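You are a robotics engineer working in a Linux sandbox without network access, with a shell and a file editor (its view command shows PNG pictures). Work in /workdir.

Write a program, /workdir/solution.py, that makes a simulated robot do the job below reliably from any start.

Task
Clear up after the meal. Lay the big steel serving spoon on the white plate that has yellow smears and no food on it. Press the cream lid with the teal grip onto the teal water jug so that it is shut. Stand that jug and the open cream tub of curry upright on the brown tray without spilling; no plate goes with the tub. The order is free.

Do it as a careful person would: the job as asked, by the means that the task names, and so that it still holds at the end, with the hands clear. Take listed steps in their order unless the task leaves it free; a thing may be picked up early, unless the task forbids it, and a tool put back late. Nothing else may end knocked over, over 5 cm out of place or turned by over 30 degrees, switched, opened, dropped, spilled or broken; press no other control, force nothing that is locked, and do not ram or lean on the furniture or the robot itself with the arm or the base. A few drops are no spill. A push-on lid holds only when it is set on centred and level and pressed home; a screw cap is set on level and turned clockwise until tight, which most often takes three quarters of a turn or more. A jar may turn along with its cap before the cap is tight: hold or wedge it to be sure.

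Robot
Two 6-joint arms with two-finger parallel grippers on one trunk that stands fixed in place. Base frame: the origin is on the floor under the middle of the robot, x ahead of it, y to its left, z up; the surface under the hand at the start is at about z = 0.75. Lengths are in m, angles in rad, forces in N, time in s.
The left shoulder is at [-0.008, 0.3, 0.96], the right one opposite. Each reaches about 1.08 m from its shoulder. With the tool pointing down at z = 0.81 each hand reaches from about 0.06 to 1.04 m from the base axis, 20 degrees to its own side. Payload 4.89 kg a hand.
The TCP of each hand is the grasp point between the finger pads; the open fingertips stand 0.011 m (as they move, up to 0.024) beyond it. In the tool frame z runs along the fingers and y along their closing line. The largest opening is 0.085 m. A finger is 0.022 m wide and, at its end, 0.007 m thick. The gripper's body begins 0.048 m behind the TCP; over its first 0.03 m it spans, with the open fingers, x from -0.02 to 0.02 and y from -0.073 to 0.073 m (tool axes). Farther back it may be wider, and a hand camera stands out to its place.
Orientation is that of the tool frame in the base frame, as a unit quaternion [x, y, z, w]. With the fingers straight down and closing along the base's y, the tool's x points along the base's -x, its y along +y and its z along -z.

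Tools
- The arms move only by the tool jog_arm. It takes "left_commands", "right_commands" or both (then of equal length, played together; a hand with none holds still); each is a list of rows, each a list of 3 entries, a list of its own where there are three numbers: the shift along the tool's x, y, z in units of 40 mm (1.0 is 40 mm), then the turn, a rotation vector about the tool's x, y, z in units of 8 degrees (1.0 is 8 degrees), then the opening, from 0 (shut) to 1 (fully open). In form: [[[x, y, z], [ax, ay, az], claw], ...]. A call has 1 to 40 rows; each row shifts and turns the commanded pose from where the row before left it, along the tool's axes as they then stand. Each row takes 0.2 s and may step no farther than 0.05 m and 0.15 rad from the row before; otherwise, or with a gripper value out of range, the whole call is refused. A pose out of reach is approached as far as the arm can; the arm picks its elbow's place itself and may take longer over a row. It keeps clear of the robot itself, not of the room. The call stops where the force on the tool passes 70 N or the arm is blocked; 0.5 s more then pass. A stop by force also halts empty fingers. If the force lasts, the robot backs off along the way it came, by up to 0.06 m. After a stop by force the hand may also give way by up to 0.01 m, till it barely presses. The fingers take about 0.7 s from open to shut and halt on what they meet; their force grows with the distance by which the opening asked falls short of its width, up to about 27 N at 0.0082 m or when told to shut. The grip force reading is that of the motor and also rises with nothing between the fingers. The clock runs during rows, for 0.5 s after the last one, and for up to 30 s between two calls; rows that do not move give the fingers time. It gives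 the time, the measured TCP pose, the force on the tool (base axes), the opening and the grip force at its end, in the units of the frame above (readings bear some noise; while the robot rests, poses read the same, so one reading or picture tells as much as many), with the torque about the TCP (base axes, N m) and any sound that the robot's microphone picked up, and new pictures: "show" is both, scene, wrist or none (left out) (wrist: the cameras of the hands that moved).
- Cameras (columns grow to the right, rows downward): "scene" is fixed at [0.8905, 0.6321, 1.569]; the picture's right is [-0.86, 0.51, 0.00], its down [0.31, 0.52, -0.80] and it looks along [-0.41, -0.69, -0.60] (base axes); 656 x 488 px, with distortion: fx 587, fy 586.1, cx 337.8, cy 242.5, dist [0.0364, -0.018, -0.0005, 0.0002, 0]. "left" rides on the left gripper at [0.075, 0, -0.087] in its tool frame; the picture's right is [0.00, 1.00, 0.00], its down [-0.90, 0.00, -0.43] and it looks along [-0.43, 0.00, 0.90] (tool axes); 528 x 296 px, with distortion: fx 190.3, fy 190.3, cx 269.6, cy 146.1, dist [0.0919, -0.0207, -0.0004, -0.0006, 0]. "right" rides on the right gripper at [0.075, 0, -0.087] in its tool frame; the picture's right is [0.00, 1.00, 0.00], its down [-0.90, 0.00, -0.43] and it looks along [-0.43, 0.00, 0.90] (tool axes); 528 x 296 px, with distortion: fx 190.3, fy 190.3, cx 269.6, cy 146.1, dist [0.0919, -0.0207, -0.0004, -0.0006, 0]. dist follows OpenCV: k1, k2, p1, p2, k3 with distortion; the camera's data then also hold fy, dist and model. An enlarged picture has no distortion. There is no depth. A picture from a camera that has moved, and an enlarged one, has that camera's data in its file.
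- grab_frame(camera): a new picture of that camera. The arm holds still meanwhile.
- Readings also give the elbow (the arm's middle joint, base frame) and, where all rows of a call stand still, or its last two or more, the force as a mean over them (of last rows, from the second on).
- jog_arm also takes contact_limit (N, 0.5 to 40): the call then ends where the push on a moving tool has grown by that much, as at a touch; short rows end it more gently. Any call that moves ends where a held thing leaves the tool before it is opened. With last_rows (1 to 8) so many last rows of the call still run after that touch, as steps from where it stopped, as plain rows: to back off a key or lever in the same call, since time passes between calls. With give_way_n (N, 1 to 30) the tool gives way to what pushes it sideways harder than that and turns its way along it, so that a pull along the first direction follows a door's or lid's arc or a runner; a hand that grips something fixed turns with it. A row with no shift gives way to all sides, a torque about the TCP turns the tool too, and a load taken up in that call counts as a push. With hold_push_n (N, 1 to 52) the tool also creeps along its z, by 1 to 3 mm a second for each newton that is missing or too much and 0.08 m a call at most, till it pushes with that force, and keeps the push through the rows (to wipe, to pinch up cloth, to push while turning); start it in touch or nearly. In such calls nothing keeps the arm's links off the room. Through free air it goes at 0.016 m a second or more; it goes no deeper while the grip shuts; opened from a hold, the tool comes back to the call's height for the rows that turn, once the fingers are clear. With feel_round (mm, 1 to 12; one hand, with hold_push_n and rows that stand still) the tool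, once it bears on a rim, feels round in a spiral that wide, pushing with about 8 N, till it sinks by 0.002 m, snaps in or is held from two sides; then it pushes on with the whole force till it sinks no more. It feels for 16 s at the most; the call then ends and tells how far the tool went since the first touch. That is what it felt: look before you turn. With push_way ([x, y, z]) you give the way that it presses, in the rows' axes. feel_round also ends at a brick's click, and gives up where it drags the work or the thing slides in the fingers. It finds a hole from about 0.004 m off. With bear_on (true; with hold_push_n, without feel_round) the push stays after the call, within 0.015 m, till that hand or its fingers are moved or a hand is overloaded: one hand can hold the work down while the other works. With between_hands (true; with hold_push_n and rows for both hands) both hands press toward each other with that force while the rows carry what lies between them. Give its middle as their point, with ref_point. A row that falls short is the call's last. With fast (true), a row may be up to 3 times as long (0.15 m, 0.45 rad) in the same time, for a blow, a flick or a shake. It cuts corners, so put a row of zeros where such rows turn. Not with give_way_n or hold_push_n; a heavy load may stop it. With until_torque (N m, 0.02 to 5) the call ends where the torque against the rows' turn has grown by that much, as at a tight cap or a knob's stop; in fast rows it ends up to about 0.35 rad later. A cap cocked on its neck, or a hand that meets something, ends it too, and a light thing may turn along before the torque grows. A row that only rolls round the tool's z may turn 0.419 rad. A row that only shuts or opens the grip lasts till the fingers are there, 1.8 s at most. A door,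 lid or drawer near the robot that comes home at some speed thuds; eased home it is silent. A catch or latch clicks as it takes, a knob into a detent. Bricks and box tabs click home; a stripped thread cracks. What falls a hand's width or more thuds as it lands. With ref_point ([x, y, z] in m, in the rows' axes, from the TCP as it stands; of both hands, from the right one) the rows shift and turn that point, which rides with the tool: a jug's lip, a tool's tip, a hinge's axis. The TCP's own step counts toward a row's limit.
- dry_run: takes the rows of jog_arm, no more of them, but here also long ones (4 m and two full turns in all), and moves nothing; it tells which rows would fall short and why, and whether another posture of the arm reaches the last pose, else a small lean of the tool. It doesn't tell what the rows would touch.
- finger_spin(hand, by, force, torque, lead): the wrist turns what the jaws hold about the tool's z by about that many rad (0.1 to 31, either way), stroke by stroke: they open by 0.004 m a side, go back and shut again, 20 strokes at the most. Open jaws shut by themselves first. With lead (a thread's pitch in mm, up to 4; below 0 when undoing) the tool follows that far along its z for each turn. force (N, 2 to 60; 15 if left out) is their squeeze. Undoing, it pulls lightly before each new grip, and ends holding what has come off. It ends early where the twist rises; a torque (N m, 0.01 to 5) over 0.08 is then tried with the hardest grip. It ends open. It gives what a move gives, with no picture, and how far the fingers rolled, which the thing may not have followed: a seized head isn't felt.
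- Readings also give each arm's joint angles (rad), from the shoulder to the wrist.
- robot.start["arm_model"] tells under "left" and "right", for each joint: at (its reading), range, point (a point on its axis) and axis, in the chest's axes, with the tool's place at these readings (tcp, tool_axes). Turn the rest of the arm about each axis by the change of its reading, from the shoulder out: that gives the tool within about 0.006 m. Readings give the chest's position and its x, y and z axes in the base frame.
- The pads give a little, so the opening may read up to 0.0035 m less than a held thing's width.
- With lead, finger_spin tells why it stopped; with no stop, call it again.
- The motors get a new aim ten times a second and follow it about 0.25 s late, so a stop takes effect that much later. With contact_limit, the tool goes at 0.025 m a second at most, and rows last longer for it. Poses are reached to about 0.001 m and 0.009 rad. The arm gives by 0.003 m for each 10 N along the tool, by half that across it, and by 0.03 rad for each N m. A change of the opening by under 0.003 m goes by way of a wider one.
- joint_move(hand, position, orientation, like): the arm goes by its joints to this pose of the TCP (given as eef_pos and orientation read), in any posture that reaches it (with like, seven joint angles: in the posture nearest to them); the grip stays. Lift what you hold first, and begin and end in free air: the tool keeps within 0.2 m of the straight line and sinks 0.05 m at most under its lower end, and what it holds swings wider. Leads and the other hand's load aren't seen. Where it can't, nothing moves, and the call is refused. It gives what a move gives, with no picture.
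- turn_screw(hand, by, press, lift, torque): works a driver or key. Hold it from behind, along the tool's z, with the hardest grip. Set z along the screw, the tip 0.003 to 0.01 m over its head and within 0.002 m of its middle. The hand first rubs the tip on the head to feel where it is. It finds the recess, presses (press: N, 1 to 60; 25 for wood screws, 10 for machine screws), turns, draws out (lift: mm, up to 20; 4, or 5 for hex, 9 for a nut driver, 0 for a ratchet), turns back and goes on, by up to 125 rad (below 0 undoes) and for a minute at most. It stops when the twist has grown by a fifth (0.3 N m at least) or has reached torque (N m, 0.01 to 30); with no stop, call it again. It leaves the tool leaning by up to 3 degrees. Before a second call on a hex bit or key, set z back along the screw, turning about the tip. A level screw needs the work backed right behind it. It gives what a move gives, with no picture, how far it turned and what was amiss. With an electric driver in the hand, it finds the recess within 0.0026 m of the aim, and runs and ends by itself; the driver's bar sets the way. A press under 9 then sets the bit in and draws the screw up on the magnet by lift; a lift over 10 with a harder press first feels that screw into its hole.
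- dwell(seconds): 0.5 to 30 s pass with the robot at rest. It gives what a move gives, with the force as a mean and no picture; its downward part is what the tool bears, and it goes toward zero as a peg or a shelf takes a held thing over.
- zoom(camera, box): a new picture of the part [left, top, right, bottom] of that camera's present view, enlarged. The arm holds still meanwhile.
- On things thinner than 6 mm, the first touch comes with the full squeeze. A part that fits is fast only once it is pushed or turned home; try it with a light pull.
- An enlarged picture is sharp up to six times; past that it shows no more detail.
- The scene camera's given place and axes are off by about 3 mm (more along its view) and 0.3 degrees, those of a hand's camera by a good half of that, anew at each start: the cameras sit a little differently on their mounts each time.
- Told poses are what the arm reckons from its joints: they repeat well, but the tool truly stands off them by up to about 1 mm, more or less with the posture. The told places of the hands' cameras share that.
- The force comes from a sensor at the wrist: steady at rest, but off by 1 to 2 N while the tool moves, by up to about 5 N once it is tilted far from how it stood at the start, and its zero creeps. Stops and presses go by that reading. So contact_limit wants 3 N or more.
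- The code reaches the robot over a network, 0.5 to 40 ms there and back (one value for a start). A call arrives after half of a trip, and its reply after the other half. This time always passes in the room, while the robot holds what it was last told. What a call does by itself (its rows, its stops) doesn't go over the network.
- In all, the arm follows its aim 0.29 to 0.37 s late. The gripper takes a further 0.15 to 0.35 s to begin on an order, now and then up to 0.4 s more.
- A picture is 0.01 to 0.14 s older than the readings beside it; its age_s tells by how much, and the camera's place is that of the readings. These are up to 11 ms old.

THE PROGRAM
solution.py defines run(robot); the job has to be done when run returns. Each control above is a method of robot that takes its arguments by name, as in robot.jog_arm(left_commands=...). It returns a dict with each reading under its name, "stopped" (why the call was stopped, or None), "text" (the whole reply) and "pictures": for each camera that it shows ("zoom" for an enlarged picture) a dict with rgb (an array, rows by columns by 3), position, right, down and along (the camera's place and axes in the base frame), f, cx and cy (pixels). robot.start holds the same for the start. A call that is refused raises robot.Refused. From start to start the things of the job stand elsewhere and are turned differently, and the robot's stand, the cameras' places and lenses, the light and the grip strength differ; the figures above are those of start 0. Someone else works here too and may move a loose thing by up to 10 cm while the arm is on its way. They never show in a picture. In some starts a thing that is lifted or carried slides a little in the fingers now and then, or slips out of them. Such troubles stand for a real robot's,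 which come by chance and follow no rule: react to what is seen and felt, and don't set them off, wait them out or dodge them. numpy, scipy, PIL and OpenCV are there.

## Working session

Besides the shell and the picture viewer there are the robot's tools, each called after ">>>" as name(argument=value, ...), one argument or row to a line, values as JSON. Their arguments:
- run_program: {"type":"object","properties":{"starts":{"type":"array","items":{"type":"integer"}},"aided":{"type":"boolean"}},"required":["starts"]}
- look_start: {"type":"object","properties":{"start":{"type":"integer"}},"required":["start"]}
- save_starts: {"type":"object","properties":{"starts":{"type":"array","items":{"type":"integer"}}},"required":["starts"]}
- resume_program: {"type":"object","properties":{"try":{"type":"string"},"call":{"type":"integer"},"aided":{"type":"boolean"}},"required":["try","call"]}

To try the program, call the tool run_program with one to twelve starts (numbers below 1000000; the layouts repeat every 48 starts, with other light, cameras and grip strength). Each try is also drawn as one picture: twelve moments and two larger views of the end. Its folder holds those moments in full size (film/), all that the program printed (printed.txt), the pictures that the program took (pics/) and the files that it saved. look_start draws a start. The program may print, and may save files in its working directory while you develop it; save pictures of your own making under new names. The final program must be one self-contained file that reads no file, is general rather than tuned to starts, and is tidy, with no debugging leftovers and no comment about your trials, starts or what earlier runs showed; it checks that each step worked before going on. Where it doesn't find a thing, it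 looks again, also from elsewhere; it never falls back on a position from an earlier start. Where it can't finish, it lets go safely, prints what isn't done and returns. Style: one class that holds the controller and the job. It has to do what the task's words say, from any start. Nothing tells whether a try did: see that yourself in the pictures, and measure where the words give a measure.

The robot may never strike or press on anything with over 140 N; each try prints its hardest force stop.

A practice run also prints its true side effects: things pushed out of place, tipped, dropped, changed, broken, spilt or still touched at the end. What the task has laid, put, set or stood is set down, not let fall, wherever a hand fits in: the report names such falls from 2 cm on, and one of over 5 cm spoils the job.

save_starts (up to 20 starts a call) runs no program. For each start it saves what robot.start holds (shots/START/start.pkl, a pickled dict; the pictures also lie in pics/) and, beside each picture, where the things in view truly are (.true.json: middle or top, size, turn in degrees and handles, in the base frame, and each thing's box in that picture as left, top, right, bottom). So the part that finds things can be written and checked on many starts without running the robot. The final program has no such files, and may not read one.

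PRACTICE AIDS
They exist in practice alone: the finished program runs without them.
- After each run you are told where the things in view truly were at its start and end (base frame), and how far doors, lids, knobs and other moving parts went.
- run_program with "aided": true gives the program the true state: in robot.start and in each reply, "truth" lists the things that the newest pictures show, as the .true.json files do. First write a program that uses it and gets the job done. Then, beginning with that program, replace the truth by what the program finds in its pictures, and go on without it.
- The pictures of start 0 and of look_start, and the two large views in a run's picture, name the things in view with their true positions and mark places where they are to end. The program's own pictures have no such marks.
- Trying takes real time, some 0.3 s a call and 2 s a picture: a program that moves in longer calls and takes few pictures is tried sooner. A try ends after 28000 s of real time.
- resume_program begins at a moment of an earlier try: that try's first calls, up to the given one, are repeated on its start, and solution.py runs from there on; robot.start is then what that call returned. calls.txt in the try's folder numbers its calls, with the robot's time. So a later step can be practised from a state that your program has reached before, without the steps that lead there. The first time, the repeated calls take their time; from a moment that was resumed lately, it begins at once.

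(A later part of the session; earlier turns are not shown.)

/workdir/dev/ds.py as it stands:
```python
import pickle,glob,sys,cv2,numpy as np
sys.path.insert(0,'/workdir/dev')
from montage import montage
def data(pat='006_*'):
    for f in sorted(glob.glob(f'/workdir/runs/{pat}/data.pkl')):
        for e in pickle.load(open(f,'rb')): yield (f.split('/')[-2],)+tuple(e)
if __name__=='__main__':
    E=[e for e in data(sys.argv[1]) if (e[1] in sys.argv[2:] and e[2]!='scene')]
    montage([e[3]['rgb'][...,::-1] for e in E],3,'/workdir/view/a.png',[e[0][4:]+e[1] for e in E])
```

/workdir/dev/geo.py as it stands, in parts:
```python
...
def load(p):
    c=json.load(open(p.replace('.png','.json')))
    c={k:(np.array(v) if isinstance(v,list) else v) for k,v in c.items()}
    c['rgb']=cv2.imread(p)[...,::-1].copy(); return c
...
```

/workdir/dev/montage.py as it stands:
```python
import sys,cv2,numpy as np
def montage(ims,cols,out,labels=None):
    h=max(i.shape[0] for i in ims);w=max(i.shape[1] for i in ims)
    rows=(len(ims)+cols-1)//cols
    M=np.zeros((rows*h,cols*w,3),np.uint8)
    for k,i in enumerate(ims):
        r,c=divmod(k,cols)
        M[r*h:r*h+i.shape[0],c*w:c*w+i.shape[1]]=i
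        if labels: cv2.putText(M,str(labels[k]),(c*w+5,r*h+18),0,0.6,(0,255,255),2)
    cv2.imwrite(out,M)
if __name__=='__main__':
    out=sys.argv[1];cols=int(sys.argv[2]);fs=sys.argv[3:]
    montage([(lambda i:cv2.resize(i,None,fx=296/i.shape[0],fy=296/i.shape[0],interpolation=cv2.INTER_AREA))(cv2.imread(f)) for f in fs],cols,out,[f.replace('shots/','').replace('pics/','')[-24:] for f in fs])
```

View /workdir/view/a.png

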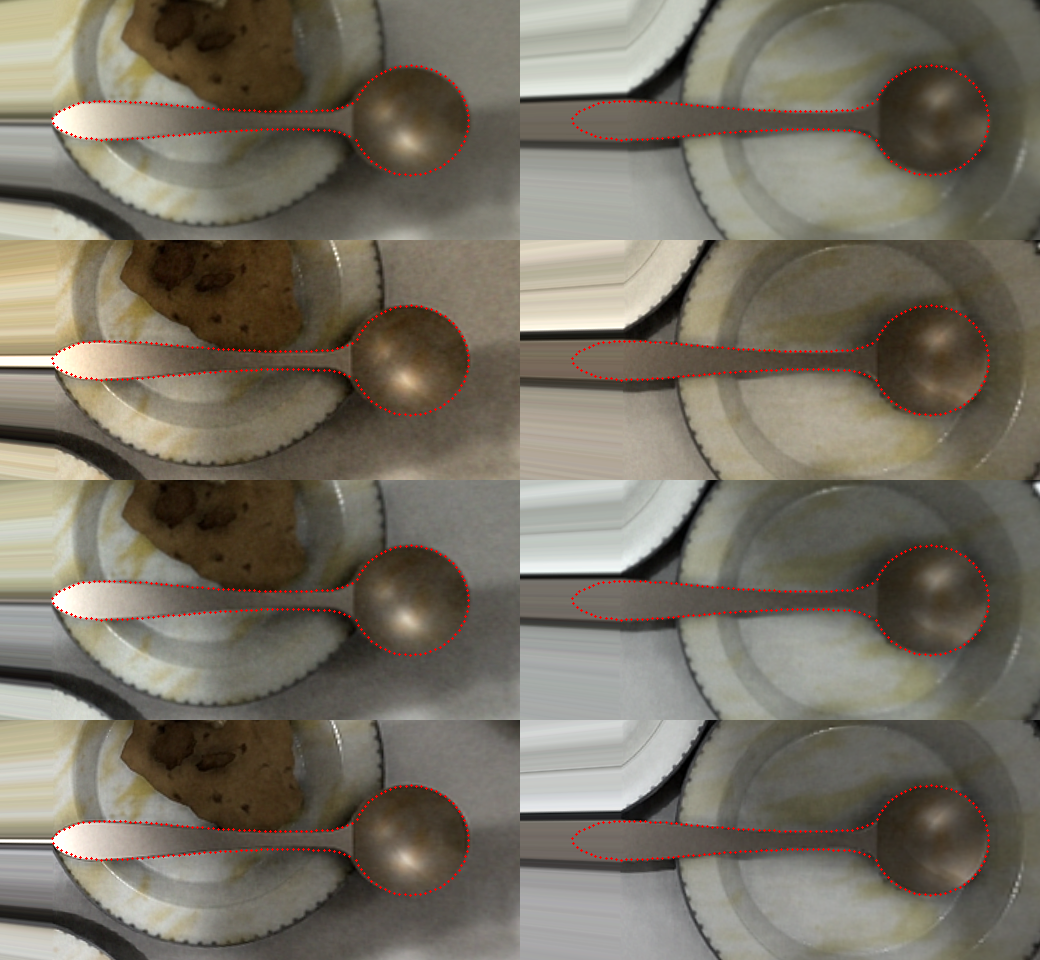

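```bash
cd /workdir && python3 - <<'E'
import sys; sys.path.insert(0,'dev')
from ds import *
E=[e for t in('tub_held','jug_held','lid_held','spoon_held') for e in data('006_start[057]') if e[1]==t and e[2]=='right']
montage([e[3]['rgb'][...,::-1] for e in E],3,'/workdir/view/a.png',[e[0][4:]+e[1] for e in E])
import pickle
s=pickle.load(open('shots/0/start.pkl','rb'))
print(s.keys()); 
import pprint; pprint.pprint(s['arm_model'],width=200,compact=True)
for k in range(20):
    s=pickle.load(open(f'shots/{k}/start.pkl','rb')); print(k,s['left_eef_pos'],s['right_eef_pos'],s['left_gripper_width'],s['right_gripper_width'],s['chest position'],s['left_orientation'],s['right_orientation'])
E
```

```text
dict_keys(['stopped', 'text', 'time', 'left_eef_pos', 'left_orientation', 'left_force', 'left_moment', 'left_gripper_width', 'left_gripper_force', 'left_joint angles', 'left_elbow', 'right_eef_pos', 'right_orientation', 'right_force', 'right_moment', 'right_gripper_width', 'right_gripper_force', 'right_joint angles', 'right_elbow', 'chest position', 'chest axes', 'pictures', 'arm_model'])
{'left': {'at': [0.51958, 0.14765, 0.0, 1.51879, 1.66644, 1.57045, 0.51889],
          'axis': [[0.0, 0.0, -1.0], [0.4965, 0.868, 0.0], [0.0, 0.0, 0.0], [0.4965, 0.868, 0.0], [-0.4965, -0.868, 0.0], [0.8681, -0.4965, -0.0001], [0.0002, 0.0002, 1.0]],
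          'point': [[0.06, 0.42, 0.0], [-0.0085, 0.3002, 0.0], [-0.0085, 0.3002, 0.0], [0.1108, 0.3829, 0.4204], [0.4495, 0.1891, 0.3829], [0.3865, 0.0789, 0.3829], [0.4733, 0.0292, 0.2829]],
          'range': [[-2.96706, 2.96706], [-1.65806, 1.95477], [0.0, 0.0], [0.03491, 2.86234], [-1.15192, 4.76475], [-2.96706, 2.96706], [-3.05433, 3.05433]],
          'slides': [False, False, False, False, False, False, False],
          'tcp': [0.4732, 0.0292, 0.1408],
          'tool_axes': [[-1.0, 0.0006, 0.0002], [0.0006, 1.0, -0.0002], [-0.0002, -0.0002, -1.0]]},
 'right': {'at': [-0.32149, 0.11467, 0.0, 1.48597, 1.60151, 1.56957, -0.32132],
           'axis': [[0.0, 0.0, 1.0], [0.3159, 0.9488, 0.0], [0.0, 0.0, 0.0], [0.3159, 0.9488, 0.0], [-0.3159, -0.9488, 0.0], [-0.9488, 0.3159, -0.0007], [0.001, 0.001, -1.0]],
           'point': [[0.06, -0.42, 0.0], [0.1036, -0.2891, 0.0], [0.1036, -0.2891, 0.0], [0.1084, -0.4287, 0.4222], [0.4801, -0.5525, 0.4104], [0.5203, -0.432, 0.4104], [0.6152, -0.4635, 0.3105]],
           'range': [[-2.96706, 2.96706], [-1.65806, 1.95477], [0.0, 0.0], [0.03491, 2.86234], [-1.15192, 4.76475], [-2.96706, 2.96706], [-3.05433, 3.05433]],
           'slides': [False, False, False, False, False, False, False],
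           'tcp': [0.6154, -0.4634, 0.1685],
           'tool_axes': [[-1.0, 0.0002, -0.001], [0.0002, 1.0, 0.001], [0.001, 0.001, -1.0]]}}
0 [0.4732, 0.029, 1.1009] [0.6151, -0.4634, 1.1285] 0.0853 0.0853 [-0.0001, -0.0002, 0.96] [0.0, 1.0, 0.0, 0.0] [0.0, 1.0, 0.001, 0.001]
1 [0.5556, 0.0737, 1.1036] [0.5477, -0.4243, 1.1831] 0.0851 0.0851 [0.0002, -0.0, 0.9601] [0.0, 1.0, 0.0, 0.0] [0.0, 1.0, 0.0, 0.0]
2 [0.4702, 0.0644, 1.1892] [0.4797, -0.2891, 1.1317] 0.0853 0.0853 [-0.0002, -0.0001, 0.9599] [0.0, 1.0, 0.0, 0.0] [0.0, 1.0, 0.001, 0.0]
3 [0.4663, 0.0859, 1.1926] [0.5913, -0.4005, 1.1891] 0.0851 0.0851 [-0.0, -0.0, 0.96] [0.0, 1.0, 0.0, 0.0] [0.0, 1.0, -0.001, 0.0]
4 [0.4742, 0.0129, 1.1195] [0.6417, -0.4238, 1.1153] 0.0851 0.0851 [-0.0, 0.0, 0.96] [0.0, 1.0, 0.0, 0.0] [0.0, 1.0, 0.0, 0.0]
5 [0.5124, 0.2263, 1.1264] [0.5051, -0.2423, 1.1266] 0.0851 0.0851 [-0.0001, 0.0, 0.9599] [0.0, 1.0, 0.0, 0.0] [0.001, 1.0, 0.0, 0.0]
6 [0.4713, 0.0565, 1.1332] [0.476, -0.4153, 1.1893] 0.0853 0.0853 [0.0001, -0.0, 0.9602] [0.0, 1.0, 0.0, 0.0] [0.0, 1.0, 0.0, 0.0]
7 [0.4606, 0.114, 1.1885] [0.5727, -0.2909, 1.1637] 0.0852 0.0852 [-0.0, -0.0, 0.9598] [0.0, 1.0, 0.001, 0.0] [0.001, 1.0, 0.0, -0.002]
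8 [0.4671, 0.0809, 1.1781] [0.4908, -0.2707, 1.2043] 0.0852 0.0852 [-0.0, -0.0002, 0.9598] [0.0, 1.0, 0.0, 0.0] [0.0, 1.0, 0.0, 0.0]
9 [0.4692, 0.0692, 1.1364] [0.4886, -0.2744, 1.1044] 0.0853 0.0853 [-0.0001, 0.0, 0.96] [0.0, 1.0, 0.0, 0.0] [0.0, 1.0, 0.001, 0.001]
10 [0.6004, 0.1346, 1.104] [0.5946, -0.4051, 1.1137] 0.0853 0.0853 [0.0001, 0.0001, 0.9599] [0.0, 1.0, 0.0, 0.0] [-0.001, 1.0, 0.0, -0.001]
11 [0.5354, 0.1651, 1.1562] [0.5602, -0.35, 1.1266] 0.0853 0.0853 [-0.0, 0.0, 0.96] [0.001, 1.0, 0.0, 0.0] [0.0, 1.0, 0.0, 0.0]
12 [0.5207, 0.2074, 1.2072] [0.6096, -0.3587, 1.1612] 0.0852 0.0852 [0.0001, -0.0001, 0.9601] [0.0, 1.0, 0.0, -0.001] [0.0, 1.0, -0.002, 0.001]
13 [0.5326, 0.1753, 1.1637] [0.5819, -0.3617, 1.1907] 0.0851 0.0851 [-0.0, -0.0, 0.96] [0.0, 1.0, 0.0, 0.0] [0.0, 1.0, -0.001, 0.001]
14 [0.4643, 0.0943, 1.1646] [0.5794, -0.4699, 1.1199] 0.0851 0.0851 [-0.0, -0.0001, 0.96] [0.0, 1.0, 0.001, -0.001] [0.001, 1.0, 0.0, 0.0]
15 [0.547, 0.1236, 1.1429] [0.5156, -0.2191, 1.1195] 0.0852 0.0852 [-0.0001, 0.0, 0.9599] [0.0, 1.0, 0.0, 0.0] [0.001, 1.0, 0.0, 0.0]
16 [0.4678, 0.0794, 1.1524] [0.5244, -0.4166, 1.136] 0.0851 0.0851 [-0.0001, -0.0001, 0.9601] [0.0, 1.0, 0.0, 0.0] [-0.001, 1.0, -0.001, 0.0]
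17 [0.4737, 0.0174, 1.158] [0.4472, -0.3379, 1.2027] 0.0852 0.0852 [-0.0, -0.0001, 0.9599] [0.0, 1.0, 0.0, 0.001] [0.0, 1.0, 0.0, 0.0]
18 [0.4643, 0.0968, 1.1935] [0.5408, -0.3755, 1.1775] 0.085 0.085 [0.0, 0.0003, 0.9598] [0.0, 1.0, 0.0, -0.001] [-0.001, 1.0, -0.001, 0.001]
19 [0.5545, 0.0819, 1.1021] [0.4924, -0.385, 1.1925] 0.0853 0.0853 [-0.0, 0.0, 0.9598] [0.0, 1.0, 0.0, 0.0] [0.0, 1.0, -0.001, 0.001]
```

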